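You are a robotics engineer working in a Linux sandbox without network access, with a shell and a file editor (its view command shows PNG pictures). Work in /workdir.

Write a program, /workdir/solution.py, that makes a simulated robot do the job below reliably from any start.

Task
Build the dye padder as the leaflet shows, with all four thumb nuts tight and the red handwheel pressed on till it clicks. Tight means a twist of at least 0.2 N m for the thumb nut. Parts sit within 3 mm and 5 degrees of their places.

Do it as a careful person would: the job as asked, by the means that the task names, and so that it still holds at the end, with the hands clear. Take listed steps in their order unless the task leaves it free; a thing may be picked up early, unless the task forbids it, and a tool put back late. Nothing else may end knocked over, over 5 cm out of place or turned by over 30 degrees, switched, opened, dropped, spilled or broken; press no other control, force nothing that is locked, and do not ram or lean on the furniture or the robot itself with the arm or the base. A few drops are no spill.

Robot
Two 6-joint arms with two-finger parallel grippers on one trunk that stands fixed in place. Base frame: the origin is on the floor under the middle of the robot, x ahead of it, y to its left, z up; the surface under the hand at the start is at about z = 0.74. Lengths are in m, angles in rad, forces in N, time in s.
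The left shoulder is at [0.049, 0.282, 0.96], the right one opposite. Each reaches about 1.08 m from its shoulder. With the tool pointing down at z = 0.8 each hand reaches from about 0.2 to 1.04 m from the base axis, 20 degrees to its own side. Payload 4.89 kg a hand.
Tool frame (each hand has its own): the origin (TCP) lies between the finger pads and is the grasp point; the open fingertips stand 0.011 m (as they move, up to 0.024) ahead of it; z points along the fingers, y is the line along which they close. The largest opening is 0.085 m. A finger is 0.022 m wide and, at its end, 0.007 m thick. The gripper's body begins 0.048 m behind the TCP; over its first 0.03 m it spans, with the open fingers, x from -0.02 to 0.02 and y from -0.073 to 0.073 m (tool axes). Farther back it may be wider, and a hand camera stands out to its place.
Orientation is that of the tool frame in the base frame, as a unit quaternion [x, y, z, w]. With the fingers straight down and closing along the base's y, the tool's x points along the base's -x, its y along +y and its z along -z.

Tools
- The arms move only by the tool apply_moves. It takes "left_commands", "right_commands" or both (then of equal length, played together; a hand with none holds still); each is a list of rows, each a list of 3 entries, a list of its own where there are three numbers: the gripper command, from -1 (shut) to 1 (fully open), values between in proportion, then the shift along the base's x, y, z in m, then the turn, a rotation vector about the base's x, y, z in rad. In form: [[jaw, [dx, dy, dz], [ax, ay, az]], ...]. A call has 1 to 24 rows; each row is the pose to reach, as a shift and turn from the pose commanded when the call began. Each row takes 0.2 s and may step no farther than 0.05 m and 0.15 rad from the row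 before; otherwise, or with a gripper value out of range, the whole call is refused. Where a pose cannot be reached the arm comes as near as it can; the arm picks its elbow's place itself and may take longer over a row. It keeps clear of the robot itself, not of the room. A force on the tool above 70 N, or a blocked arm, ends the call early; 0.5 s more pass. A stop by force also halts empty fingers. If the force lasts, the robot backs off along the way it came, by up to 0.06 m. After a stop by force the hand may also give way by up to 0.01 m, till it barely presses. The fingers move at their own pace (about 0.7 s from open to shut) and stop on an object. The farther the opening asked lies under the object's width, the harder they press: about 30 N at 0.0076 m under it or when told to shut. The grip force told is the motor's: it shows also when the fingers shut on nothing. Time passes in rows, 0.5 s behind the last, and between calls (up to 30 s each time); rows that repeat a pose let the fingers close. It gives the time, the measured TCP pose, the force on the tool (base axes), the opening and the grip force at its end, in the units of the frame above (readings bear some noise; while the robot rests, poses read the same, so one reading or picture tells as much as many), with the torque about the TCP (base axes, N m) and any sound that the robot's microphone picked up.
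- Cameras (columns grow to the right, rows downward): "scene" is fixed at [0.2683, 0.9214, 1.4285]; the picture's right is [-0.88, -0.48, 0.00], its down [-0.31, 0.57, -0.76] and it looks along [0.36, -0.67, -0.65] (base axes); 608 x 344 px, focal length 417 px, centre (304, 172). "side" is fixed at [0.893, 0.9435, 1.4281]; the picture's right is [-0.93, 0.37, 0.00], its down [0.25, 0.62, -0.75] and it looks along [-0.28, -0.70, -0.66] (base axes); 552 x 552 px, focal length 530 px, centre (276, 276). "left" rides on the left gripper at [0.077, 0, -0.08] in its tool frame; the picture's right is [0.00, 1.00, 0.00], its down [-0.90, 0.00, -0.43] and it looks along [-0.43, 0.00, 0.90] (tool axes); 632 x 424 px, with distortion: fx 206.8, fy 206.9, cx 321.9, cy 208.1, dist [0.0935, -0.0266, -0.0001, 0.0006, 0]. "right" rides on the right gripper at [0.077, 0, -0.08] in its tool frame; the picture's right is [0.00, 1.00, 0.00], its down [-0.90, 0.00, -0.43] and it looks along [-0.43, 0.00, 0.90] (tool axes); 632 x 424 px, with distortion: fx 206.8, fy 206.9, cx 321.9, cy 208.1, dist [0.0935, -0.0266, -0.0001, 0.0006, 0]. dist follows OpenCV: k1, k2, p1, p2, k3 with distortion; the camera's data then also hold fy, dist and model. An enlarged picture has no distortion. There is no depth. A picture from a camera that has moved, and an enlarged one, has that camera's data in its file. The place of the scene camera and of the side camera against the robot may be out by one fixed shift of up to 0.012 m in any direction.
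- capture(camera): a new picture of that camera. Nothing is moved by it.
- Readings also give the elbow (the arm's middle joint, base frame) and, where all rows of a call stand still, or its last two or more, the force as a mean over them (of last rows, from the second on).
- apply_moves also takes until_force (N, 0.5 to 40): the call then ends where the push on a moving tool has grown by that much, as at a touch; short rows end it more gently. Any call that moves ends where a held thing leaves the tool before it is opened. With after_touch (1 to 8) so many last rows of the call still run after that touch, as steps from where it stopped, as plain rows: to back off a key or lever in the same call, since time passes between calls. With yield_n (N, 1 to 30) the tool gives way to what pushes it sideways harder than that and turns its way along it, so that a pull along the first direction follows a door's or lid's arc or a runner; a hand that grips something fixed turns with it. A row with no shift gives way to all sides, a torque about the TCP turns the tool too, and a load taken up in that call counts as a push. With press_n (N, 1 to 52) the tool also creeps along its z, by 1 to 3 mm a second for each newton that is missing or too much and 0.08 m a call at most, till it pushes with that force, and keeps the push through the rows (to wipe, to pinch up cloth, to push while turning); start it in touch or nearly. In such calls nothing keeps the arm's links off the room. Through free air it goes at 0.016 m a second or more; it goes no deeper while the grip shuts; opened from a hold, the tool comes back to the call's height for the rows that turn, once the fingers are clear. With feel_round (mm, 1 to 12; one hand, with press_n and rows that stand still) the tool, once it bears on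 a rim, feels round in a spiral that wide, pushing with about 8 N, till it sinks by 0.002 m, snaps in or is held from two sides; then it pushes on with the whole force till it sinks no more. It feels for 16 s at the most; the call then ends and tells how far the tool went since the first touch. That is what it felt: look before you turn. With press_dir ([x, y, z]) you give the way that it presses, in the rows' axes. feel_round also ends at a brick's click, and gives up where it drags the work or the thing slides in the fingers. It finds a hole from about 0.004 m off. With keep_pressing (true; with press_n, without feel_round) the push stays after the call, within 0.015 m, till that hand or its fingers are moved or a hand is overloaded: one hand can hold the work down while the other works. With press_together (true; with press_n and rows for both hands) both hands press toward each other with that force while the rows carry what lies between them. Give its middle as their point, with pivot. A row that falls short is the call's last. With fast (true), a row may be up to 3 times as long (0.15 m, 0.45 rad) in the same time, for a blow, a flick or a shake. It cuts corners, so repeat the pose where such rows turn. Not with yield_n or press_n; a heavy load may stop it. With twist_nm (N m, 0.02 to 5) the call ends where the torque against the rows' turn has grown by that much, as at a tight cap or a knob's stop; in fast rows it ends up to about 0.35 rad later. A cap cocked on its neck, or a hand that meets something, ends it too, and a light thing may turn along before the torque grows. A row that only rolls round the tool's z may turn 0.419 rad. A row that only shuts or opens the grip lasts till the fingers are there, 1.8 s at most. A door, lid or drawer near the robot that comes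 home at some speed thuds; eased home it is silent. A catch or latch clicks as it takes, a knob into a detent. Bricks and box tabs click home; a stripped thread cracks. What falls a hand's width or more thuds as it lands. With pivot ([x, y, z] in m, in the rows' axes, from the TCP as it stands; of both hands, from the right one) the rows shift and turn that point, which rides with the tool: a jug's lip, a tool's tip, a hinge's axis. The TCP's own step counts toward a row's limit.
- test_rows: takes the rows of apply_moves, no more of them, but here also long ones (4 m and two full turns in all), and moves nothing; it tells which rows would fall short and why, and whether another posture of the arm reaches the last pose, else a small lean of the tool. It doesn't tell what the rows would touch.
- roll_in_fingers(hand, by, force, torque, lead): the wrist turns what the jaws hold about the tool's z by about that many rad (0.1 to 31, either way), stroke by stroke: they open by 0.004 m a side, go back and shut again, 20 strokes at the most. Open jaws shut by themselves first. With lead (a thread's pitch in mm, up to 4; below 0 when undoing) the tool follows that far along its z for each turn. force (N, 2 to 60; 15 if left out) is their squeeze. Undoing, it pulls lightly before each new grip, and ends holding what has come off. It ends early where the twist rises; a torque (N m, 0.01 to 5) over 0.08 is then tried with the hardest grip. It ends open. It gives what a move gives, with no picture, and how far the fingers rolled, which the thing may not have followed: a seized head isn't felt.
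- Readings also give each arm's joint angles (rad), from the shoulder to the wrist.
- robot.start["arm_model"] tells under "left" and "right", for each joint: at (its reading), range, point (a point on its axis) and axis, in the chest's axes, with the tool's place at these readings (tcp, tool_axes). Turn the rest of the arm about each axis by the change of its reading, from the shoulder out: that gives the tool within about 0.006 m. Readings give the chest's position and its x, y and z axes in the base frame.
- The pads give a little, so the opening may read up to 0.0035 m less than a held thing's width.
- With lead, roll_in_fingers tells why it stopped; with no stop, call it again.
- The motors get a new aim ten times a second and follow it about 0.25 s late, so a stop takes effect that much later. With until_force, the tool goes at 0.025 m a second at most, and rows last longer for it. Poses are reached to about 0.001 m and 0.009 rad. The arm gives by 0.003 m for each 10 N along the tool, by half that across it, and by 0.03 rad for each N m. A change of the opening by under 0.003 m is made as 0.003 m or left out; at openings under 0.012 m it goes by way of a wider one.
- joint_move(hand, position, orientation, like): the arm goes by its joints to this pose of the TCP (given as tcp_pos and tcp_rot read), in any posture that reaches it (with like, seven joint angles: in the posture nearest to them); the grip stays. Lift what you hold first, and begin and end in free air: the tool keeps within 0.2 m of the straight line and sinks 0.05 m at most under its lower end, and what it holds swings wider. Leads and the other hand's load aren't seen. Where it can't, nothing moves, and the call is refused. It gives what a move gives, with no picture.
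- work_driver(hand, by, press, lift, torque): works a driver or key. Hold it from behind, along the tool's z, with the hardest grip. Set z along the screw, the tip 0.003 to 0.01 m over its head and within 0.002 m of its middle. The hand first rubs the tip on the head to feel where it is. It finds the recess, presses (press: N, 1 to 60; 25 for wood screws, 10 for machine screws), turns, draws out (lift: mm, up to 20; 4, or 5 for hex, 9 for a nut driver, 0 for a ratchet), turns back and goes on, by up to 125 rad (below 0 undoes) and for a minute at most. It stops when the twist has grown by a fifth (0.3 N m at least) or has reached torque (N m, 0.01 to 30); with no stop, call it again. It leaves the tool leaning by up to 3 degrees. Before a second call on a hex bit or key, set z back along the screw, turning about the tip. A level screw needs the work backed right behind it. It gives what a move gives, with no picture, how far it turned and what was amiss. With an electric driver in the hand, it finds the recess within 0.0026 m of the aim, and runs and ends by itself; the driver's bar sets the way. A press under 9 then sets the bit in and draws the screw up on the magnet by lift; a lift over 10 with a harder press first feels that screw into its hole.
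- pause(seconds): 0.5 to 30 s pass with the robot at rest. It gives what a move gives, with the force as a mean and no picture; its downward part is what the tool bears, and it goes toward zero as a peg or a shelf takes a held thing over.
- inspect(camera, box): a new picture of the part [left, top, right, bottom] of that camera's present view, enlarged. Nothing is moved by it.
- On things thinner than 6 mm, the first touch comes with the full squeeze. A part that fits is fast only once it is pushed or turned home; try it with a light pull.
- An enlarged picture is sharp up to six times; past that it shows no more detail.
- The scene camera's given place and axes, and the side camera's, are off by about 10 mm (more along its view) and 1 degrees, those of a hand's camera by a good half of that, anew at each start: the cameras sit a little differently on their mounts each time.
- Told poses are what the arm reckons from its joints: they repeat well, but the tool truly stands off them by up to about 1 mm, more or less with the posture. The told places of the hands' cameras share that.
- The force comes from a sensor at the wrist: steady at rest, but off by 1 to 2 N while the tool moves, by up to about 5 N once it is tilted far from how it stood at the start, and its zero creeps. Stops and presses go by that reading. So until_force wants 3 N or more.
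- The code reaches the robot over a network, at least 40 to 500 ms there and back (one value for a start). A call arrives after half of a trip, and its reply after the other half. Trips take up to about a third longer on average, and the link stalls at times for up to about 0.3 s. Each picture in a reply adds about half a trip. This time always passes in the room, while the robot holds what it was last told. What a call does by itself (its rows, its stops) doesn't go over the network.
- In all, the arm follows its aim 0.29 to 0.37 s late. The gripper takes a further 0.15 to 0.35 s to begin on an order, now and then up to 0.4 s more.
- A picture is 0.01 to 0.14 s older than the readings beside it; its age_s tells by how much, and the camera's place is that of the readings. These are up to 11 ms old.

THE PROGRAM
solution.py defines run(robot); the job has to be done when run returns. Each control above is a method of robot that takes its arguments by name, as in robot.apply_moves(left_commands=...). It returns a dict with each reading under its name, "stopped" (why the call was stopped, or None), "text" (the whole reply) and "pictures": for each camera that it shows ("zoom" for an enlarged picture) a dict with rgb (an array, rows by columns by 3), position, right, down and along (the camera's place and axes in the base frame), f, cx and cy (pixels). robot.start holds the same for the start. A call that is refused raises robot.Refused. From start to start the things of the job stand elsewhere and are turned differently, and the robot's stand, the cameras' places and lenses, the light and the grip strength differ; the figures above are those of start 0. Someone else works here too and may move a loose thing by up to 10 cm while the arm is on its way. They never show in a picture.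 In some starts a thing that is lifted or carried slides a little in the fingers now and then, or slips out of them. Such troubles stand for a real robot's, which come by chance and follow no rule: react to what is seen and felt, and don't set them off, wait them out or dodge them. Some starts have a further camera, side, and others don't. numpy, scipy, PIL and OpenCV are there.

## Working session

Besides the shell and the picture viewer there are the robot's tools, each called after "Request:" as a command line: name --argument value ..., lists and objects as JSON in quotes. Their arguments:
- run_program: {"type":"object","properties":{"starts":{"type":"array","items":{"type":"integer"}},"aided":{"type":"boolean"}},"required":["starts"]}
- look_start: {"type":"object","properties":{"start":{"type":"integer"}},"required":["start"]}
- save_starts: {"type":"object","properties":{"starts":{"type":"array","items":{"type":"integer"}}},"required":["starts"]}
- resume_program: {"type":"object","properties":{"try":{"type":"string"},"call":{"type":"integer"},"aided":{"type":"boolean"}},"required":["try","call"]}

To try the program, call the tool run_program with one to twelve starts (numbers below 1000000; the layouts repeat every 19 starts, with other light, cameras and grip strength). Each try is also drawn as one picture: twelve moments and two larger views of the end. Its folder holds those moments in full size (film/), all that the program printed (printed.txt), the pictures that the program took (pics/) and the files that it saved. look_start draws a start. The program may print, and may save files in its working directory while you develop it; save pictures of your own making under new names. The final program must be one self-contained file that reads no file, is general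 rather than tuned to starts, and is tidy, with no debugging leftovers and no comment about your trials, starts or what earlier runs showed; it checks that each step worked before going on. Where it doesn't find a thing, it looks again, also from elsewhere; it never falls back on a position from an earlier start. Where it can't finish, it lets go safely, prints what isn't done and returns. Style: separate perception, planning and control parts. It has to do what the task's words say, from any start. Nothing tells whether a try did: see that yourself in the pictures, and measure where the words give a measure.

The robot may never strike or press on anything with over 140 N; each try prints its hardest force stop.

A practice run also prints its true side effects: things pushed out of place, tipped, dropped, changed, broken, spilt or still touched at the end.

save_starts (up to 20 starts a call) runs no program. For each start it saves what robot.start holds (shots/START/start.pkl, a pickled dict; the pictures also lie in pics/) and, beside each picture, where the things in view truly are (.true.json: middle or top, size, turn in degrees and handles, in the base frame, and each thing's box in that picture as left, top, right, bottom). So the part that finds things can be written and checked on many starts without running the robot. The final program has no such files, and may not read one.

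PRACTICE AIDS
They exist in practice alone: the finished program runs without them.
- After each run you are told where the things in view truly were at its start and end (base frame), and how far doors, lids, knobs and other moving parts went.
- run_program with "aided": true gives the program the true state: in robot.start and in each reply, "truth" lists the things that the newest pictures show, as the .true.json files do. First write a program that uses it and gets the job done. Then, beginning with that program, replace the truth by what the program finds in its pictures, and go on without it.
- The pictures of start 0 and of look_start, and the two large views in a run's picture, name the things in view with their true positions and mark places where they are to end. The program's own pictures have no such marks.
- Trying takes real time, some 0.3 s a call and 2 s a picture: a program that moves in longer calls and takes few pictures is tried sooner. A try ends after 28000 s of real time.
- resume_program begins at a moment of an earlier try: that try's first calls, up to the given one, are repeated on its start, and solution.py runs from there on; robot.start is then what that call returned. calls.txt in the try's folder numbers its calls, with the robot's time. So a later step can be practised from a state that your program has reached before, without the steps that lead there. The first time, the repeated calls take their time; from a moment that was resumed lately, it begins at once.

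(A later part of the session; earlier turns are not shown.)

```bash
cd /workdir && ls && cat exp/m3.py && cat src/50_hand*
```

```text
build.py
cal006.pkl
cal007.pkl
cal008.pkl
cal009.pkl
dev.py
e1.py
e10.py
e11.py
e12.py
e13.py
e14.py
e15.py
e16.py
e17.py
e18.py
e19.py
e2.py
e3.py
e4.py
e5.py
e6.py
e7.py
e8.py
e9.py
ed.py
exp
f.sh
heights.pkl
lib.py
mont.py
old
pics
runs
sets.pkl
shots
solution.py
src
start0
t10.py
t11.py
t12.py
t13.py
t14.py
t15.py
t16.py
t17.py
t18.py
t19.py
t2.py
t20.py
t21.py
t22.py
t23.py
t24.py
t25.py
t26.py
t27.py
t28.py
t29.py
t3.py
t30.py
t31.py
t32.py
t33.py
t34.py
t35.py
t36.py
t40.py
t41.py
t42.py
t50.py
t51.py
t52.py
t53.py
t54.py
t55.py
t56.py
t57.py
t58.py
t59.py
t60.py
t61.py
t62.py
t63.py
t64.py
t65.py
t66.py
t67.py
t68.py
t69.py
t7.py
t8.py
t9.py
tr.sh
v
def true_yaw(hand):
    r = R.inspect(camera=hand.name, box=[270, 215, 375, 285]); T = r.get('truth') or []; T = T.get('things', []) if isinstance(T, dict) else T
    T = [t for t in T if 'nut' in t['name'] and np.linalg.norm(np.subtract(t['centre'], hand.reading[:3, 3])[:2]) < 0.012]
    if not T:
        r = R.capture(camera=hand.name); T = r.get('truth') or []; T = T.get('things', []) if isinstance(T, dict) else T
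        T = [t for t in T if 'nut' in t['name'] and np.linalg.norm(np.subtract(t['centre'], hand.reading[:3, 3])[:2]) < 0.012]
    if T: true_yaw.z = T[0]['centre'][2]
    return T[0]['yaw'] if T else np.nan
def main(b):
    for side, hand in b.hands.items(): b.calibrate(b.use(side), VIEW_OFFSETS[0])
    b.survey(VIEW_OFFSETS[0]); b.draw_base(); seat = LEAFLET[14]
    T = R.start.get('truth') or []; T = T.get('things', []) if isinstance(T, dict) else T; T = [t for t in T if 'nut' in t['name']]
    nuts = sorted((p for p in b.scene.loose if p.kind is NUT), key=lambda p: np.linalg.norm(p.position - T[0]['centre']) if T else 0)
    hand, goal = first(b.fetch(p, seat) for p in nuts); b.insert(hand, seat, goal); b.start_thread(hand)
    at = b.scene.seated(seat).position + NUT_TO_TCP * EZ; mid = Arm(hand.side, tool_pose(at)).heading
    def place(yaw):
        hand.release(NUT_OPENING); hand.tool = hand.reading; hand.move(tool_pose(at, yaw))
    def roll():
        for _ in range(5):
            place(lean_and_yaw(hand.tool)[1]); s = hand.screw(31)
            if s: return s
        raise Trouble('no stop')
    def turn(by, step):
        t0 = hand.tool; hand.follow([nudged(t0, np.r_[0, 0, 0, -a * EZ]) for a in np.linspace(0, by, int(abs(by) / step + .5) + 1)[1:]])
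    s = roll(); Y = true_yaw(hand); print('first', s[:30], Y, getattr(true_yaw, 'z', None))
    rel = lambda: (Y - true_yaw(hand) + 180) % 360 - 180
    def procedures(tag):
        out = ['%.0f' % rel()]
        for step in (0.05, 0.135):
            place(mid + 0.6); hand.close(0); out.append('g%.0f' % rel()); turn(1.2, step); hand.release(NUT_OPENING); out.append('w%.0f' % rel())
        print(tag, ' '.join(out), hand.heard[-60:])
    procedures('P0')
    place(mid - 0.5); hand.follow([hand.tool] * 2); m0 = R.last[hand.name + '_moment'][2]; hand.close(0); out = []
    for by, n in ((-0.05, 8), (-0.2, 5), (0.1, 8), (0.025, 36)):
        for k in range(n):
            turn(by, min(abs(by), 0.1)); m, w = R.last[hand.name + '_moment'][2] - m0, hand.opening
            out.append('%.0f:%.0f:%.1f' % (rel(), 100 * m, w * 1000))
        out.append('|')
    TRACE.write('CURVE ' + ' '.join(out) + '\n')
    for n, back in enumerate((1.3, 1.7)):
        place(mid - 0.9); hand.close(0); turn(-back, 0.1); loose = rel(); s = roll(); procedures('P%d from %.0f %s' % (n + 1, loose, s[:12]))
    b.let_go(hand, 0.04 * EZ)


# ---------------------------------------------------------------------------------------------
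# Control: one hand
# ---------------------------------------------------------------------------------------------

ROWS_PER_CALL = 24
NUT_TORQUE = 0.3


class Hand:
    """An arm with its gripper and camera. tool is where it stands; held is a thing, posed in the tool's frame."""

    def __init__(self, robot, name):
        self.robot, self.name, self.side = robot, name, SIDES[name]
        self.lens = robot.start["pictures"][name]
        self.mount, self.white = CAMERA_MOUNT, np.ones(3)
        self.jaw, self.held, self.bias, self.heard = 1.0, None, np.zeros(3), ""
        self.note(robot.start)
        self.tool = self.reading

    def note(self, reply):
        self.reading = pose(reply[self.name + "_tcp_pos"] + self.bias,
                            Rotation.from_quat(reply[self.name + "_tcp_rot"]).as_matrix())
        self.opening = float(np.clip(reply[self.name + "_gripper_width"], 0, FULL_OPENING))
        self.grips = self.opening > 1.5 * MM and reply[self.name + "_grasp_force"] > 0.8
        self.heard += str(reply.get("heard") or "")
        return reply

    def carried(self):
        return Thing(self.held.kind, self.tool @ self.held.pose)

    def play(self, tools, **options):
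        """One call of the robot's moves. Returns why it was stopped, if it was."""
        rows = [[self.jaw, step[:3].tolist(), step[3:].tolist()] for step in (difference(self.tool, T) for T in tools)]
        stopped = self.note(self.robot.apply_moves(**{self.name + "_commands": rows}, **options))["stopped"] or ""
        start, self.tool = self.tool, self.reading
        if "as was asked" in stopped:
            way = unit((tools[-1] - start)[:3, 3])
            self.tool = shifted(start, way * ((self.reading - start)[:3, 3] @ way))
        if self.held and not self.grips:
            name, self.held = self.held.kind.name, None
            raise Trouble(f"the {name} slipped out of the fingers")
        return stopped

    def follow(self, tools, **options):
        """Moves through tool poses. Tells whether a touch stopped the tool on the way."""
        for _ in range(len(tools) // ROWS_PER_CALL + 4):
            rows = tools[:ROWS_PER_CALL]
            stopped = self.play(rows, **options)
            off = difference(self.reading, rows[-1])
            if "left the tool" in stopped:
                tools = tools[nearest(rows, self.reading):]
                continue
            if stopped and options:
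                return True
            if stopped:
                break
            if np.linalg.norm(off[:3]) > 0.012 or np.linalg.norm(off[3:]) > 0.1:
                raise OutOfReach(f"the {self.name} arm fell short")
            self.tool, tools = rows[-1], tools[ROWS_PER_CALL:]
            if not tools:
                return False
        raise Trouble(f"the {self.name} arm was held up: {stopped}")

    def feel_round(self, way, radius):
        """Bears lightly along way and feels round till what is held sinks in."""
        self.play([self.tool] * 2, press_n=8, feel_round=radius / MM, press_dir=way.tolist())

    def move(self, *corners, step=0.045):
        tools = [self.tool]
        for corner in corners:
            tools += between(self.side, tools[-1], corner, step) + [corner]
        self.follow(tools[1:])

    def feel(self, goal, step, force=5.0):
        """Moves straight towards the goal in steps of that length. Tells whether it touched something."""
        return self.follow(between(self.side, self.tool, goal, step), until_force=force)

    def set_jaws(self, opening):
        jaw = float(np.clip(2 * opening / FULL_OPENING - 1, -1, 1))
        if jaw != self.jaw:
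            self.jaw = jaw
            self.follow([self.tool])

    def close(self, opening):
        """Closes the jaws to that opening and lets them settle. Tells whether they grip something."""
        self.set_jaws(opening)
        self.follow([self.tool] * 2)
        return self.grips

    def release(self, opening):
        self.held = None
        self.set_jaws(opening)

    def screw(self, turn):
        """Turns the nut between the jaws by up to that much. Returns why that was stopped, if it was."""
        reply = self.note(self.robot.roll_in_fingers(hand=self.name, by=turn, torque=NUT_TORQUE, lead=PITCH / MM))
        self.tool, self.jaw = self.reading, 2 * self.opening / FULL_OPENING - 1
        return reply["stopped"] or ""

    def inspect(self, box):
        data = self.robot.inspect(camera=self.name, box=[int(edge) for edge in box])["pictures"]["zoom"]
        picture = Picture(data, self.mount, self.white, self.opening)
        self.bias += 0.3 * (picture.tool[:3, 3] - self.reading[:3, 3])
        self.tool = self.reading = picture.tool
        return picture

    def look(self, points, margin):
        """A picture that is enlarged to just show the points and that much around them."""
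        seen = apply(inverse(self.tool @ self.mount), points)
        depth = np.maximum(seen[:, 2:], 0.03)
        flat = np.concatenate([(seen[:, :2] + way * margin) / depth for way in (-1, 1)])
        square, (k1, k2, *_) = np.minimum(dot(flat, flat), 2.5)[:, None], self.lens["dist"]
        pixels = flat * (1 + k1 * square + k2 * square ** 2) * self.lens["f"] + [self.lens["cx"], self.lens["cy"]]
        size = np.array(self.lens["rgb"].shape[1::-1])
        low, high = np.clip([pixels.min(0), pixels.max(0)], 0, size)
        half = size / 2 * max(((high - low) / size).max(), 1 / 6)
        middle = np.clip((low + high) / 2, half, size - half)
        return self.inspect(np.r_[middle - half, middle + half])
```

```bash
cd /workdir && cat src/60_job*
```

```text
# ---------------------------------------------------------------------------------------------
# The job
# ---------------------------------------------------------------------------------------------

# Views of the bare table for finding a camera's mount: offset of the spot looked at, yaw, distance, slant.
MOUNT_VIEWS = [((0, 0.06), 0, 0.32, 0.43), ((0, -0.06), 0, 0.32, 0.43), ((0.03, 0), 0, 0.29, 0),
               ((0, 0.05), 1.2, 0.3, 0), ((0, -0.03), 1.5, 0.27, 0.7), ((0, 0), 0, 0.3, 0.85),
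               ((0, 0.04), -1.4, 0.27, 0.5), ((0, -0.05), -1.4, 0.3, 0)]
# The parts of a hand camera's view that are enlarged for that and for the survey, in pixels.
MOUNT_BOX, SURVEY_BOX = (166, 50, 476, 258), (148, 0, 496, 232)
# The survey: the camera's x and lean for each row of pictures, its y for each hand, and shifts for further looks.
SURVEY_ROWS = [(0.37, 0.0), (0.56, 0.0), (0.68, 0.3)]
SURVEY_SPANS = {1: np.linspace(0.8, 0.2, 7), -1: np.linspace(-0.4, 0.1, 6)}
VIEW_OFFSETS = np.array([(0, 0, 0), (0.03, 0.04, -0.03), (0.01, -0.04, 0.01)])
# Turns that free a part which catches on the posts, and how far from its seat a part may be let go of or fastened.
TWISTS = (0.022, -0.022, 0)
SHORT_OF_HOME = {BUFFER: 0.028, NUT: 0.011, WHEEL: 0.008}
SOFT_GRIP, NUT_OPENING, NUT_TO_TCP = 1.9 * MM, 38 * MM, 17 * MM


class Builder:
    """Looks at the table and builds the padder, step by step as the leaflet shows."""

    def __init__(self, robot):
        self.scene, self.side, self.failed_side = Scene(), 1, None
        self.hands = {side: Hand(robot, name) for name, side in SIDES.items()}
        self.mishaps = (Trouble, robot.Refused, ValueError)
        self.begun = self.fastened = False

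    # Moving about

    def travel(self, hand, goal):
        plan = plan_carry if hand.held else plan_travel
        hand.move(*plan(self.scene, hand.side, hand.tool, goal, hand.opening, hand.held))

    def park(self, hand):
        rest = tool_pose((0.31, 0.68 * hand.side, 1.1), 0.6 * hand.side)
        if np.linalg.norm(difference(hand.tool, rest)) > 0.02:
            self.travel(hand, rest)

    def use(self, side):
        """The hand on that side, with the other one out of its way."""
        self.park(self.hands[-side])
        self.side = side
        return self.hands[side]

    def hand_for(self, thing):
        """The hand that reaches a thing more easily; if in doubt, the one in use, unless it has just failed."""
        def ease(side):
            spare = min(Arm(side, tool_pose(thing.position)).spare, 0.13)
            return spare + 0.02 * (side == self.side) - 0.08 * (side == self.failed_side)

        return self.use(max(self.hands, key=ease))

    # Looking

    def calibrate(self, hand, offset):
        middle, pictures = np.array([0.44, 0.08 + 0.3 * hand.side, TABLE_Z]) + offset * [1, 1, 0], []
        for (ahead, aside), yaw, distance, slant in MOUNT_VIEWS:
            tool = tool_pose((0, 0, 0), hand.side * yaw) @ pose(axes=rot(slant * EY))
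            camera = tool @ CAMERA_MOUNT
            hand.move(shifted(tool, middle + [ahead, hand.side * aside, 0] - distance * camera[:3, 2] - camera[:3, 3]))
            pictures.append(hand.inspect(MOUNT_BOX))
        hand.white = np.median([np.median(picture.rgb, axis=(0, 1)) for picture in pictures], axis=0)
        hand.mount = find_mount(pictures, middle)

    def survey(self, offset):
        """Looks over the whole table, from places that are shifted by offset."""
        rows = []
        for side, span in SURVEY_SPANS.items():
            hand = self.use(side)
            hand.release(FULL_OPENING)
            for row, (x, lean) in enumerate(SURVEY_ROWS):
                tool = tool_pose(offset, 0, -lean * EY)
                tools = [shifted(tool, [x, y, 1.14] - tool[:3, :3] @ CAMERA_MOUNT[:3, 3]) for y in span]
                rows.append(self.tour(hand, tools[::-1] if row % 2 else tools, lambda: hand.inspect(SURVEY_BOX)))
        self.scene.read(rows)

    def tour(self, hand, tools, take_picture):
        """Pictures from those of the tool poses that the arm gets to."""
        pictures = []
        for tool in tools:
            with contextlib.suppress(OutOfReach):
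                self.travel(hand, tool)
                pictures.append(take_picture())
        return pictures

    def look_closely(self, hand, points):
        if not hand.held:
            hand.release(FULL_OPENING)
        return self.tour(hand, plan_views(self.scene, hand.side, points, hand.held), lambda: hand.look(points, 0.015))

    def locate(self, hand, part):
        """Brings a loose part's pose up to date."""
        found = refind(self.scene, part, self.look_closely(hand, part.hull()))
        if not found:
            raise Trouble(f"the {part.kind.name} is no longer where it was seen")
        part.pose, part.score = found.pose, found.score

    def locate_base(self, hand, pictures, reaches=(6, 3, 1.5, 1)):
        """Brings the base's pose up to date. Tells whether the pictures show it well enough for that."""
        carried = [Thing(hand.held.kind, picture.tool @ hand.held.pose) for picture in pictures if hand.held]
        found = refit_base(self.scene, pictures, carried, reaches)
        if found:
            self.scene.base.pose = found.pose
        return bool(found)

    def seek_base(self, hand):
        if not self.locate_base(hand, self.look_closely(hand, self.scene.base.hull()), (16, 10, 6, 3, 1.5, 1)):
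            raise Trouble("the base is no longer where it was seen")

    def track_held(self, hand, screens=(), shifts=(0,)):
        """Brings the pose of the part in the fingers up to date, as it may have slid or turned. Returns the fit."""
        picture = hand.look(hand.carried().hull(), 0.012)
        found = refit_held(hand.carried(), picture, screens, shifts)
        if found.score < 0.7 and found.seen > 0.3:
            picture = hand.look(hand.carried().hull(), 0.025)
            far = search_held(hand.carried(), picture, screens)
            found = far if far.score > found.score + 0.05 else found
        if found.score > (SURE_SCORE if screens else GOOD_SCORE):
            hand.held.pose = inverse(hand.tool) @ found.pose
        return found

    def locate_held(self, hand):
        if self.track_held(hand).score < GOOD_SCORE:
            raise Trouble(f"the {hand.held.kind.name} does not sit in the fingers as it should")

    def examine(self, seat):
        """The part that is in a seat or on its way there; None if there is none."""
        seated, shape = self.scene.seated(seat), seat.kind.shape
        hand = self.hand_for(seated)
        farthest = (entry(self.scene, seat), 6 * MM / shape.radius) if len(shape.holes.centres) else (0.015 * EZ, 0)
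        for way, tilt in ((0 * EZ, 0), farthest):
            pictures = self.look_closely(hand, np.r_[seated.hull(), seated.hull() + way])
            part = find_seated(self.scene, seat, way, pictures, tilt)
            if part:
                return part
        return None

    # Handling

    def draw_base(self):
        """Draws the base by a post to where both hands reach all of it."""
        for _ in range(5):
            pull = plan_pull(self.scene)
            if not pull:
                return
            hand = self.use(pull[0])
            self.seek_base(hand)
            side, tools = plan_pull(self.scene) or pull
            hand = self.use(side)
            hand.set_jaws(0.024)
            self.travel(hand, drawn_back(tools[0], 0.07))
            if hand.feel(tools[0], 4 * MM):
                hand.move(drawn_back(hand.tool, 0.05))
                raise Trouble("the fingers met something on their way to a post")
            hand.set_jaws(0)
            grip = inverse(self.scene.base.pose) @ tools[0]
            with contextlib.suppress(Trouble):
                hand.follow(tools[1:])
            self.scene.base.pose = tools[nearest(tools, hand.tool)] @ inverse(grip)
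            hand.set_jaws(0.024)
            hand.move(drawn_back(hand.tool, 0.07))
            self.seek_base(hand)

    def take_hold(self, hand, part, transfer):
        grasp = transfer.grasp
        hand.set_jaws(grasp.opening)
        self.travel(hand, drawn_back(transfer.pick, 0.04))
        if hand.feel(transfer.pick, 3 * MM):
            if np.linalg.norm(difference(hand.tool, transfer.pick)[:3]) > 2 * MM:
                hand.move(drawn_back(transfer.pick, 0.04))
                raise Trouble(f"the fingers met something on their way to the {part.kind.name}")
            hand.move(drawn_back(hand.tool, 1.5 * MM))
        grips = hand.close(grasp.width - SOFT_GRIP if part.kind is BUFFER else 0)
        if not grips or abs(hand.opening - grasp.width + MM) > 3 * MM:
            hand.set_jaws(grasp.opening)
            hand.move(drawn_back(transfer.pick, 0.04))
            raise Trouble(f"the fingers did not close on the {part.kind.name}")
        self.scene.loose.remove(part)
        hand.held = Thing(part.kind, inverse(grasp.tool))

    def pick(self, hand, part, transfer):
        self.take_hold(hand, part, transfer)
        hand.move(shifted(hand.tool, 0.04 * EZ), step=0.01)

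    def let_go(self, hand, way):
        hand.release(max(hand.opening + 2 * SLACK, 0.014))
        hand.move(shifted(hand.tool, way), step=0.02)

    def set_down(self, hand, goal):
        """Lays the part in the hand on the table, and returns it."""
        self.travel(hand, shifted(goal, 0.04 * EZ) @ inverse(hand.held.pose))
        with contextlib.suppress(Trouble):
            self.locate_held(hand)
        tool = goal @ inverse(hand.held.pose)
        hand.move(shifted(tool, 0.04 * EZ))
        hand.feel(shifted(tool, 6 * MM * EZ), 4 * MM) or hand.feel(shifted(tool, -2 * MM * EZ), 1.5 * MM, 4)
        part = Thing(hand.held.kind, goal)
        self.let_go(hand, 0.04 * EZ)
        self.scene.loose.append(part)
        return part

    def align(self, hand, seat, goal):
        """Holds the part at the start of its way in; goal is in the base's frame."""
        def start(farther):
            way = entry(self.scene, seat)
            return shifted(self.scene.base.pose @ goal, way + farther * unit(way)) @ inverse(hand.held.pose)

        self.travel(hand, start(0.01))
        self.locate_held(hand)
        if not self.locate_base(hand, [hand.look(self.scene.base.hull(), 0.012)]):
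            self.seek_base(hand)
            self.travel(hand, start(0.01))
            self.locate_held(hand)
        for _ in range(3):
            if not can_insert(self.scene, hand.held, hand.opening, seat, self.scene.base.pose @ goal):
                raise Trouble(f"the {hand.held.kind.name} has slid too far in the fingers")
            step = difference(hand.tool, start(0.01))
            if np.linalg.norm(step[:3]) < 4 * MM and np.linalg.norm(step[3:]) < 0.06:
                break
            hand.move(start(0.01))
            self.locate_held(hand)
        hand.move(start(4 * MM))
        hand.tool = hand.reading
        hand.move(start(0))

    def straighten(self, hand, seat, goal):
        """Turns a part that has tipped in the fingers back about its leading end. Tells whether there was need."""
        part, out = hand.carried(), unit(entry(self.scene, seat))
        turn = turn_onto(part.pose[:3, :3] @ goal[:3, :3].T @ out, out)
        if np.linalg.norm(turn) < 0.1:
            return False
        if not can_insert(self.scene, hand.held, hand.opening, seat, goal):
            raise Trouble(f"the {seat.kind.name} has turned in the fingers")
        end = part.position + out * ((part.hull() - part.position) @ out).min()
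        hand.move(pose(end, rot(turn)) @ shifted(hand.tool, -end))
        return True

    def slide(self, hand, seat, goal, home):
        """Slides the part into its seat, feeling round where it catches. Tells whether it came that near to home."""
        way = entry(self.scene, seat)
        out, twists, width = unit(way), list(TWISTS), hand.opening

        def left():
            return (hand.carried().pose - goal)[:3, 3] @ out

        for _ in range(10):
            for end, step in ((np.linalg.norm(way) - 0.011, 1.5), (home + 5 * MM, 4.5), (home - 6 * MM, 1.5)):
                if end < left() and hand.feel(shifted(hand.tool, (end - left()) * out), step * MM, 6):
                    break
            if abs(hand.opening - width) > 5 * MM:
                raise Trouble(f"the {seat.kind.name} has turned in the fingers")
            if seat.kind is not BAR and (left() < home + 0.012 or seat.kind is BUFFER):
                self.track_held(hand, self.scene.things(), np.outer(range(-4, 13, 4), MM * out))
                if self.straighten(hand, seat, goal):
                    continue
            if left() < home:
                return seat.kind is not WHEEL or self.press(hand)
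            before, caught = left(), hand.tool
            hand.feel_round(-out, 2.5 * MM)
            if left() > before - 2 * MM and left() > home:
                if not twists:
                    break
                hand.move(shifted(caught, 2 * MM * out))
                hand.move(nudged(goal, np.r_[left() * out, twists.pop(0) * out]) @ inverse(hand.held.pose))
        return False

    def insert(self, hand, seat, goal):
        """Brings the part in the hand into its seat. One that will neither go in nor come out is let go of."""
        goal = inverse(self.scene.base.pose) @ goal
        for home in (2 * MM, 4 * MM):
            self.align(hand, seat, goal)
            way, start = entry(self.scene, seat), hand.tool
            try:
                if self.slide(hand, seat, self.scene.base.pose @ goal, SHORT_OF_HOME.get(seat.kind, home)):
                    return
                if hand.feel(shifted(hand.tool, (start - hand.tool)[:3, 3] + 0.01 * unit(way)), 4 * MM, 15):
                    raise Trouble(f"the {seat.kind.name} is stuck")
            except Trouble:
                self.let_go(hand, way)
                raise
        raise Trouble(f"the {seat.kind.name} does not go home")

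    def fetch(self, part, seat):
        """Picks up a part in a grasp that suits its seat, after laying it otherwise if need be.

        Returns the hand and the part's goal, or None if the part can't be gripped.
        """
        hand = self.hand_for(part)
        for _ in range(7):
            self.locate(hand, part)
            sides = (hand.side, -hand.side)
            mounting = plan_mounting(self.scene, sides, part, seat)
            transfer = mounting or plan_turning(self.scene, sides, part, seat)
            if not transfer:
                break
            if transfer.side != hand.side:
                hand = self.use(transfer.side)
                continue
            self.pick(hand, part, transfer)
            if mounting:
                return hand, transfer.goal
            part = self.set_down(hand, transfer.goal)
        return None

    def start_thread(self, hand):
        """Turns the nut in the fingers about its own axis, so that its thread takes."""
        nut, grip = hand.carried().position, hand.tool
        stroke = Arm(hand.side, grip).roll + 2.6
        turns = np.linspace(0, stroke, int(stroke / 0.135) + 2)[1:]
        with contextlib.suppress(OutOfReach):
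            hand.follow([pose(nut - turn / (2 * np.pi) * PITCH * EZ, rot(-turn * EZ)) @ shifted(grip, -nut)
                         for turn in turns], twist_nm=NUT_TORQUE / 2)

    def screw_down(self, hand, seat):
        """Turns the nut on a post, gripped squarely and deeply, till two runs of strokes in a row find it tight."""
        stops = [""]
        while len(stops) < 8 and not all(stops[-2:]):
            hand.release(NUT_OPENING)
            hand.tool = hand.reading
            hand.move(tool_pose(self.scene.seated(seat).position + NUT_TO_TCP * EZ, lean_and_yaw(hand.tool)[1]))
            stops.append(hand.screw(31))
        self.fastened = any("torque asked" in stop for stop in stops[-2:])

    def press(self, hand):
        """Pushes the handwheel along its shaft in short steps. Tells whether it clicked."""
        for _ in range(14):
            hand.play([shifted(hand.tool, -1.5 * MM * self.scene.base.pose[:3, 0])])
            self.fastened = "snap" in hand.heard or "click" in hand.heard
            if self.fastened:
                break
        return self.fastened

    def reach_over(self, seat, opening, height):
        """The hand that suits a seat on a post, brought over that post with its TCP at a height above the seat."""
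        seated = self.scene.seated(seat)
        hand = self.hand_for(seated)
        hand.release(opening)
        yaw = Arm(hand.side, tool_pose(seated.position)).heading
        self.travel(hand, tool_pose(seated.position + height * EZ, yaw))
        return hand

    def push_down(self, seat):
        """Pushes a buffer down its post with the fingertips, one on each side of the post."""
        way = entry(self.scene, seat) + 0.012 * EZ
        hand = self.reach_over(seat, 0.012, way[2] + 8 * MM + tip_ahead(0.012))
        over = hand.tool
        hand.feel(shifted(over, -way), 2 * MM, 10)
        hand.move(over)

    def screw_again(self, seat):
        """Tightens a nut that is on its post already."""
        way = entry(self.scene, seat) + 0.025 * EZ
        hand = self.reach_over(seat, NUT_OPENING, way[2] + NUT_TO_TCP)
        try:
            if hand.feel(shifted(hand.tool, -way), 3 * MM):
                raise Trouble("the fingers met something on their way to a thumb nut")
            self.screw_down(hand, seat)
        finally:
            self.let_go(hand, way)

    def press_again(self, seat, part):
        """Presses home a handwheel that is on its shaft already."""
        side = self.hand_for(part).side
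        transfer = plan_mounting(self.scene, (side, -side), part, seat)
        if not transfer:
            raise Trouble("the handwheel can't be gripped again")
        hand = self.use(transfer.side)
        self.take_hold(hand, part, transfer)
        try:
            self.press(hand)
        finally:
            self.let_go(hand, entry(self.scene, seat))

    def bring(self, seat, parts):
        """Puts the first of the parts that can be gripped in the seat."""
        fetched = first(self.fetch(part, seat) for part in parts)
        if not fetched:
            raise Trouble(f"no {seat.kind.name} is to be had")
        hand, goal = fetched
        hand.heard, self.begun, self.fastened = "", True, False
        self.insert(hand, seat, goal)
        try:
            if seat.kind is NUT:
                self.start_thread(hand)
                self.screw_down(hand, seat)
        finally:
            self.let_go(hand, entry(self.scene, seat))

    def mend(self, seat, part):
        """Deals with a part that is at its seat but not home."""
        straight = part.misfit(self.scene.seated(seat).pose)[1] < 0.15
        if straight and seat.kind in (BUFFER, NUT):
            return self.push_down(seat) if seat.kind is BUFFER else self.screw_again(seat)
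        self.scene.loose.append(part)
        return self.press_again(seat, part) if straight and seat.kind is WHEEL else self.bring(seat, [part])

    def is_home(self, seat, part, limit):
        place, out = self.scene.seated(seat).pose, unit(entry(self.scene, seat))
        off, angle = part.position - place[:3, 3], part.misfit(place)[1]
        short, aside = off @ out, np.linalg.norm(np.cross(off, out))
        if seat.kind in (BUFFER, NUT, WHEEL):
            deep = short < 4.5 * MM if self.fastened or seat.kind is BUFFER else seat.kind is WHEEL and short < MM
            return deep and aside < 4 * MM and angle < 0.12
        return aside < limit and angle < np.radians(5) and short < limit + 0.6 * MM

    def mount(self, seat):
        """Puts a part in its seat, unless one is there already, and sees to it that it sits as it should."""
        part = self.examine(seat) if self.begun else None
        if part:
            self.scene.loose = [other for other in self.scene.loose
                                if np.linalg.norm(other.middle() - part.middle()) > 0.01]
        else:
            self.bring(seat, sorted((part for part in self.scene.loose if part.kind is seat.kind), key=score_of)[::-1])
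            part = self.examine(seat)
        for limit in (2.2 * MM, 3 * MM, 3 * MM):
            if not part:
                break
            if self.is_home(seat, part, limit):
                self.scene.filled.append(seat)
                self.begun, self.fastened, self.failed_side = False, False, None
                return
            self.mend(seat, part)
            part = self.examine(seat)
        raise Trouble(f"the {seat.kind.name} does not sit in its place")

    def empty_hands(self):
        for hand in self.hands.values():
            if hand.held:
                goal = plan_laying_down(self.scene, hand.side, hand.held, hand.opening, self.scene.empty_seats()[0])
                if goal is None:
                    raise Trouble(f"there is no place to lay the {hand.held.kind.name} down")
                self.set_down(hand, goal)
            elif hand.grips:
                self.let_go(hand, 0.04 * EZ)

    def work(self, offset):
        """Looks at everything anew and does the steps of the leaflet that are left."""
        self.empty_hands()
        for side, hand in self.hands.items():
            if hand.mount is CAMERA_MOUNT:
                self.calibrate(self.use(side), offset)
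        self.survey(offset)
        self.draw_base()
        for seat in self.scene.empty_seats():
            self.mount(seat)

    def withdraw(self):
        with contextlib.suppress(*self.mishaps):
            self.empty_hands()
        for hand in self.hands.values():
            with contextlib.suppress(*self.mishaps):
                self.park(hand)

    def build(self):
        """Works till all is done or one step has failed too often. Returns the seats that are still empty."""
        setbacks = []
        while len(setbacks) < 24 and setbacks.count(len(self.scene.filled)) < 7:
            try:
                self.work(VIEW_OFFSETS[len(setbacks) % len(VIEW_OFFSETS)])
                break
            except self.mishaps as mishap:
                print(f"Setback: {mishap}.")
                setbacks.append(len(self.scene.filled))
                self.failed_side = self.side
        self.withdraw()
        return self.scene.empty_seats()


def run(robot):
    left_over = Builder(robot).build()
    if left_over:
        print("Not done:", ", ".join(seat.kind.name for seat in left_over))
    else:
        print("The padder is built.")
```

Request:
run_program --starts '[0,2,4,5,7,8]' --aided true

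```text
start 0: the program ran to its end; ended at 699 s after 350 calls; force stops 0; side effects: none; picture: runs/028_start0/film.png
truly, at the start (base frame, m): padder base middle [0.585, 0.237, 0.81], turned 58.0 degrees; dye trough middle [0.829, 0.609, 0.759], turned 177.0 degrees; dip bar middle [0.746, 0.461, 0.754], turned 90.0 degrees; bottom bearing block middle [0.791, 0.095, 0.75], turned -91.0 degrees; bottom bearing block middle [0.666, -0.198, 0.766], turned -144.0 degrees; double bearing block middle [0.755, -0.04, 0.768], turned -113.0 degrees; double bearing block middle [0.768, -0.089, 0.768], turned -90.0 degrees; cap bearing block middle [0.768, -0.139, 0.757], turned -90.0 degrees; cap bearing block middle [0.768, -0.189, 0.757], turned -90.0 degrees; black roller middle [0.638, 0.54, 0.77], turned -180.0 degrees; orange roller middle [0.571, 0.55, 0.77], turned -180.0 degrees; spring buffer middle [0.723, 0.061, 0.758], turned 73.0 degrees; spring buffer middle [0.558, 0.06, 0.758], turned 127.0 degrees; spring buffer middle [0.627, 0.049, 0.758], turned -85.0 degrees; spring buffer middle [0.78, 0.009, 0.758], turned -158.0 degrees; thumb nut middle [0.552, -0.036, 0.755], turned 74.0 degrees
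truly, at the end (base frame, m): padder base middle [0.437, 0.182, 0.81], turned 47.0 degrees; dye trough middle [0.829, 0.609, 0.759], turned 177.0 degrees; dip bar middle [0.746, 0.461, 0.754], turned 90.0 degrees; bottom bearing block middle [0.791, 0.095, 0.75], turned -91.0 degrees; bottom bearing block middle [0.666, -0.198, 0.766], turned -144.0 degrees; double bearing block middle [0.755, -0.04, 0.768], turned -113.0 degrees; double bearing block middle [0.768, -0.089, 0.768], turned -90.0 degrees; cap bearing block middle [0.768, -0.139, 0.757], turned -90.0 degrees; cap bearing block middle [0.768, -0.189, 0.757], turned -90.0 degrees; black roller middle [0.638, 0.54, 0.77], turned -180.0 degrees; orange roller middle [0.571, 0.55, 0.77], turned -180.0 degrees; spring buffer middle [0.723, 0.061, 0.758], turned 73.0 degrees; spring buffer middle [0.558, 0.06, 0.758], turned 127.0 degrees; spring buffer middle [0.627, 0.049, 0.758], turned -85.0 degrees; spring buffer middle [0.78, 0.009, 0.758], turned -158.0 degrees; thumb nut middle [0.387, 0.112, 0.873], turned 85.0 degrees
first the twist at the wrist rose to 85.0 0.873
P0 0 g0 w0 g0 w0 
P1 from -74 the twist at 0 g0 w0 g0 w0 
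P2 from -97 the twist at -4 g-4 w0 g0 w0 
filled 0 calls 350 robot 699 real 1183

start 2: the program ran to its end; ended at 662 s after 349 calls; force stops 0; side effects: none; picture: runs/028_start2/film.png
truly, at the start (base frame, m): padder base middle [0.586, 0.287, 0.81], turned 127.0 degrees; dye trough middle [0.778, 0.677, 0.76], turned -179.0 degrees; dip bar middle [0.746, 0.511, 0.754], turned 90.0 degrees; bottom bearing block middle [0.768, 0.105, 0.766], turned -90.0 degrees; bottom bearing block middle [0.768, 0.055, 0.766], turned -90.0 degrees; double bearing block middle [0.768, 0.005, 0.768], turned -90.0 degrees; double bearing block middle [0.768, -0.045, 0.768], turned -90.0 degrees; cap bearing block middle [0.768, -0.095, 0.757], turned -90.0 degrees; cap bearing block middle [0.689, -0.184, 0.75], turned -86.0 degrees; black roller middle [0.639, 0.589, 0.77], turned -180.0 degrees; orange roller middle [0.572, 0.6, 0.77], turned -180.0 degrees; spring buffer middle [0.65, -0.067, 0.758], turned -144.0 degrees; spring buffer middle [0.602, 0.078, 0.758], turned -117.0 degrees; spring buffer middle [0.534, -0.001, 0.749], turned 91.0 degrees; spring buffer middle [0.704, -0.051, 0.758], turned -173.0 degrees; thumb nut middle [0.668, 0.085, 0.755], turned -90.0 degrees
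truly, at the end (base frame, m): padder base middle [0.423, 0.199, 0.81], turned -150.0 degrees; dye trough middle [0.778, 0.677, 0.76], turned -179.0 degrees; dip bar middle [0.746, 0.511, 0.754], turned 90.0 degrees; bottom bearing block middle [0.768, 0.105, 0.766], turned -90.0 degrees; bottom bearing block middle [0.768, 0.055, 0.766], turned -90.0 degrees; double bearing block middle [0.768, 0.005, 0.768], turned -90.0 degrees; double bearing block middle [0.768, -0.045, 0.768], turned -90.0 degrees; cap bearing block middle [0.768, -0.095, 0.757], turned -90.0 degrees; cap bearing block middle [0.689, -0.184, 0.75], turned -86.0 degrees; black roller middle [0.639, 0.589, 0.77], turned -180.0 degrees; orange roller middle [0.572, 0.6, 0.77], turned -180.0 degrees; spring buffer middle [0.65, -0.067, 0.758], turned -145.0 degrees; spring buffer middle [0.602, 0.078, 0.758], turned -117.0 degrees; spring buffer middle [0.534, -0.001, 0.749], turned 91.0 degrees; spring buffer middle [0.704, -0.051, 0.758], turned -173.0 degrees; thumb nut middle [0.491, 0.25, 0.873], turned -74.0 degrees
first the twist at the wrist rose to -71.0 0.873
P0 0 g0 w3 g3 w3 
P1 from -71 the twist at 3 g3 w3 g3 w3 
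P2 from -94 the twist at -2 g-2 w3 g3 w3 
filled 0 calls 349 robot 661 real 1115

start 4: the program ran to its end; ended at 785 s after 372 calls; force stops 0; side effects: none; picture: runs/028_start4/film.png
truly, at the start (base frame, m): padder base middle [0.812, 0.305, 0.81], turned -98.0 degrees; dye trough middle [0.899, 0.677, 0.76], turned -58.0 degrees; dip bar middle [0.846, 0.503, 0.754], turned 96.0 degrees; bottom bearing block middle [0.884, 0.129, 0.766], turned 21.0 degrees; bottom bearing block middle [0.876, 0.065, 0.766], turned -89.0 degrees; double bearing block middle [0.877, 0.015, 0.768], turned -89.0 degrees; double bearing block middle [0.878, -0.035, 0.768], turned -89.0 degrees; cap bearing block middle [0.88, -0.085, 0.757], turned -89.0 degrees; cap bearing block middle [0.881, -0.135, 0.757], turned -89.0 degrees; black roller middle [0.732, 0.571, 0.77], turned -174.0 degrees; orange roller middle [0.664, 0.575, 0.77], turned -174.0 degrees; spring buffer middle [0.752, 0.034, 0.758], turned -149.0 degrees; spring buffer middle [0.642, 0.125, 0.75], turned 171.0 degrees; spring buffer middle [0.667, 0.001, 0.758], turned 94.0 degrees; spring buffer middle [0.828, 0.099, 0.758], turned -149.0 degrees; thumb nut middle [0.804, 0.019, 0.755], turned -71.0 degrees
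truly, at the end (base frame, m): padder base middle [0.522, 0.192, 0.81], turned 160.0 degrees; dye trough middle [0.899, 0.677, 0.76], turned -58.0 degrees; dip bar middle [0.846, 0.503, 0.754], turned 96.0 degrees; bottom bearing block middle [0.884, 0.129, 0.766], turned 21.0 degrees; bottom bearing block middle [0.876, 0.065, 0.766], turned -89.0 degrees; double bearing block middle [0.877, 0.015, 0.768], turned -89.0 degrees; double bearing block middle [0.878, -0.035, 0.768], turned -89.0 degrees; cap bearing block middle [0.88, -0.085, 0.757], turned -89.0 degrees; cap bearing block middle [0.881, -0.135, 0.757], turned -89.0 degrees; black roller middle [0.732, 0.571, 0.77], turned -174.0 degrees; orange roller middle [0.664, 0.575, 0.77], turned -174.0 degrees; spring buffer middle [0.752, 0.034, 0.758], turned -149.0 degrees; spring buffer middle [0.642, 0.125, 0.75], turned 171.0 degrees; spring buffer middle [0.667, 0.001, 0.758], turned 94.0 degrees; spring buffer middle [0.828, 0.099, 0.758], turned -149.0 degrees; thumb nut middle [0.605, 0.172, 0.873], turned -72.0 degrees
first the twist at the wrist rose to -72.0 0.873
P0 0 g0 w0 g0 w0 
P1 from -68 the twist at 0 g0 w0 g0 w0 
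P2 from -91 the twist at 0 g0 w0 g0 w0 
filled 0 calls 372 robot 784 real 1205

start 5: the program ran to its end; ended at 635 s after 351 calls; force stops 0; side effects: none; picture: runs/028_start5/film.png
truly, at the start (base frame, m): padder base middle [0.721, 0.337, 0.81], turned -174.0 degrees; dye trough middle [0.783, 0.626, 0.76], turned -89.0 degrees; dip bar middle [0.738, 0.509, 0.754], turned 89.0 degrees; bottom bearing block middle [0.768, 0.105, 0.766], turned -90.0 degrees; bottom bearing block middle [0.768, 0.055, 0.766], turned -90.0 degrees; double bearing block middle [0.768, 0.005, 0.768], turned -90.0 degrees; double bearing block middle [0.794, -0.096, 0.768], turned 164.0 degrees; cap bearing block middle [0.684, -0.095, 0.757], turned -96.0 degrees; cap bearing block middle [0.731, -0.172, 0.755], turned 17.0 degrees; black roller middle [0.633, 0.59, 0.77], turned 179.0 degrees; orange roller middle [0.566, 0.602, 0.77], turned 179.0 degrees; spring buffer middle [0.581, -0.047, 0.758], turned 166.0 degrees; spring buffer middle [0.602, 0.091, 0.758], turned -176.0 degrees; spring buffer middle [0.693, 0.142, 0.749], turned 1.0 degrees; spring buffer middle [0.531, -0.005, 0.749], turned 92.0 degrees; thumb nut middle [0.697, 0.064, 0.755], turned 42.0 degrees
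truly, at the end (base frame, m): padder base middle [0.434, 0.194, 0.81], turned -139.0 degrees; dye trough middle [0.783, 0.626, 0.76], turned -89.0 degrees; dip bar middle [0.738, 0.509, 0.754], turned 89.0 degrees; bottom bearing block middle [0.768, 0.105, 0.766], turned -90.0 degrees; bottom bearing block middle [0.768, 0.055, 0.766], turned -90.0 degrees; double bearing block middle [0.768, 0.005, 0.768], turned -90.0 degrees; double bearing block middle [0.794, -0.096, 0.768], turned 164.0 degrees; cap bearing block middle [0.684, -0.095, 0.757], turned -96.0 degrees; cap bearing block middle [0.731, -0.172, 0.755], turned 17.0 degrees; black roller middle [0.633, 0.59, 0.77], turned 179.0 degrees; orange roller middle [0.566, 0.602, 0.77], turned 179.0 degrees; spring buffer middle [0.581, -0.047, 0.758], turned 166.0 degrees; spring buffer middle [0.602, 0.091, 0.758], turned -176.0 degrees; spring buffer middle [0.693, 0.142, 0.749], turned 1.0 degrees; spring buffer middle [0.531, -0.005, 0.749], turned 92.0 degrees; thumb nut middle [0.491, 0.258, 0.873], turned 52.0 degrees
first the twist at the wrist rose to 52.0 0.873
P0 0 g0 w0 g0 w0 
P1 from -71 the twist at -4 g-4 w0 g0 w0 
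P2 from -94 the twist at 0 g0 w0 g0 w0 
filled 0 calls 351 robot 635 real 1092

start 7: the program ran to its end; ended at 588 s after 349 calls; force stops 0; side effects: none; picture: runs/028_start7/film.png
truly, at the start (base frame, m): padder base middle [0.595, 0.257, 0.81], turned -33.0 degrees; dye trough middle [0.77, 0.663, 0.76], turned -165.0 degrees; dip bar middle [0.696, 0.461, 0.754], turned 90.0 degrees; bottom bearing block middle [0.718, 0.055, 0.766], turned -90.0 degrees; bottom bearing block middle [0.718, 0.005, 0.766], turned -90.0 degrees; double bearing block middle [0.718, -0.045, 0.768], turned -90.0 degrees; double bearing block middle [0.63, -0.078, 0.768], turned -176.0 degrees; cap bearing block middle [0.718, -0.145, 0.757], turned -90.0 degrees; cap bearing block middle [0.718, -0.195, 0.757], turned -90.0 degrees; black roller middle [0.589, 0.539, 0.77], turned 180.0 degrees; orange roller middle [0.522, 0.55, 0.77], turned -180.0 degrees; spring buffer middle [0.528, 0.092, 0.749], turned 6.0 degrees; spring buffer middle [0.477, 0.01, 0.749], turned -85.0 degrees; spring buffer middle [0.523, -0.096, 0.758], turned 79.0 degrees; spring buffer middle [0.474, -0.112, 0.749], turned -84.0 degrees; thumb nut middle [0.598, 0.065, 0.755], turned 127.0 degrees
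truly, at the end (base frame, m): padder base middle [0.419, 0.188, 0.81], turned 55.0 degrees; dye trough middle [0.77, 0.663, 0.76], turned -165.0 degrees; dip bar middle [0.696, 0.461, 0.754], turned 90.0 degrees; bottom bearing block middle [0.718, 0.055, 0.766], turned -90.0 degrees; bottom bearing block middle [0.718, 0.005, 0.766], turned -90.0 degrees; double bearing block middle [0.718, -0.045, 0.768], turned -90.0 degrees; double bearing block middle [0.63, -0.078, 0.768], turned -176.0 degrees; cap bearing block middle [0.718, -0.145, 0.757], turned -90.0 degrees; cap bearing block middle [0.718, -0.195, 0.757], turned -90.0 degrees; black roller middle [0.589, 0.539, 0.77], turned 180.0 degrees; orange roller middle [0.522, 0.55, 0.77], turned -180.0 degrees; spring buffer middle [0.528, 0.092, 0.749], turned 6.0 degrees; spring buffer middle [0.477, 0.01, 0.749], turned -85.0 degrees; spring buffer middle [0.523, -0.096, 0.758], turned 79.0 degrees; spring buffer middle [0.474, -0.112, 0.749], turned -84.0 degrees; thumb nut middle [0.379, 0.112, 0.873], turned 121.0 degrees
first the twist at the wrist rose to 121.0 0.873
P0 0 g0 w0 g0 w0 
P1 from -70 the twist at -3 g-3 w0 g0 w0 
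P2 from -93 the twist at 0 g0 w0 g1 w0 
filled 0 calls 349 robot 588 real 987

start 8: the program ran to its end; ended at 214 s after 135 calls; force stops 0; side effects: none; picture: runs/028_start8/film.png
truly, at the start (base frame, m): padder base middle [0.639, 0.256, 0.81], turned -148.0 degrees; dye trough middle [0.875, 0.589, 0.76], turned 141.0 degrees; dip bar middle [0.846, 0.461, 0.754], turned 90.0 degrees; bottom bearing block middle [0.832, 0.079, 0.765], turned 155.0 degrees; bottom bearing block middle [0.901, 0.001, 0.766], turned -84.0 degrees; double bearing block middle [0.818, -0.032, 0.768], turned -172.0 degrees; double bearing block middle [0.868, -0.095, 0.768], turned -90.0 degrees; cap bearing block middle [0.928, -0.135, 0.755], turned 100.0 degrees; cap bearing block middle [0.903, -0.22, 0.755], turned 60.0 degrees; black roller middle [0.739, 0.539, 0.77], turned -180.0 degrees; orange roller middle [0.672, 0.55, 0.77], turned 180.0 degrees; spring buffer middle [0.773, -0.085, 0.758], turned 111.0 degrees; spring buffer middle [0.661, -0.106, 0.758], turned 83.0 degrees; spring buffer middle [0.739, -0.008, 0.758], turned 17.0 degrees; spring buffer middle [0.756, -0.192, 0.758], turned -67.0 degrees; thumb nut middle [0.725, 0.046, 0.755], turned 147.0 degrees
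truly, at the end (base frame, m): padder base middle [0.521, 0.141, 0.81], turned 180.0 degrees; dye trough middle [0.875, 0.589, 0.76], turned 141.0 degrees; dip bar middle [0.846, 0.461, 0.754], turned 90.0 degrees; bottom bearing block middle [0.832, 0.079, 0.765], turned 155.0 degrees; bottom bearing block middle [0.901, 0.001, 0.766], turned -84.0 degrees; double bearing block middle [0.818, -0.032, 0.768], turned -172.0 degrees; double bearing block middle [0.868, -0.095, 0.768], turned -90.0 degrees; cap bearing block middle [0.928, -0.135, 0.755], turned 100.0 degrees; cap bearing block middle [0.903, -0.22, 0.755], turned 60.0 degrees; black roller middle [0.739, 0.539, 0.77], turned -180.0 degrees; orange roller middle [0.672, 0.55, 0.77], turned 180.0 degrees; spring buffer middle [0.773, -0.085, 0.758], turned 111.0 degrees; spring buffer middle [0.661, -0.106, 0.758], turned 83.0 degrees; spring buffer middle [0.739, -0.008, 0.758], turned 17.0 degrees; spring buffer middle [0.756, -0.192, 0.758], turned -67.0 degrees; thumb nut middle [0.725, 0.046, 0.755], turned 147.0 degrees
FAILED at call 135 Trouble('the base is no longer where it was seen')
filled 0 calls 135 robot 214 real 436
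```

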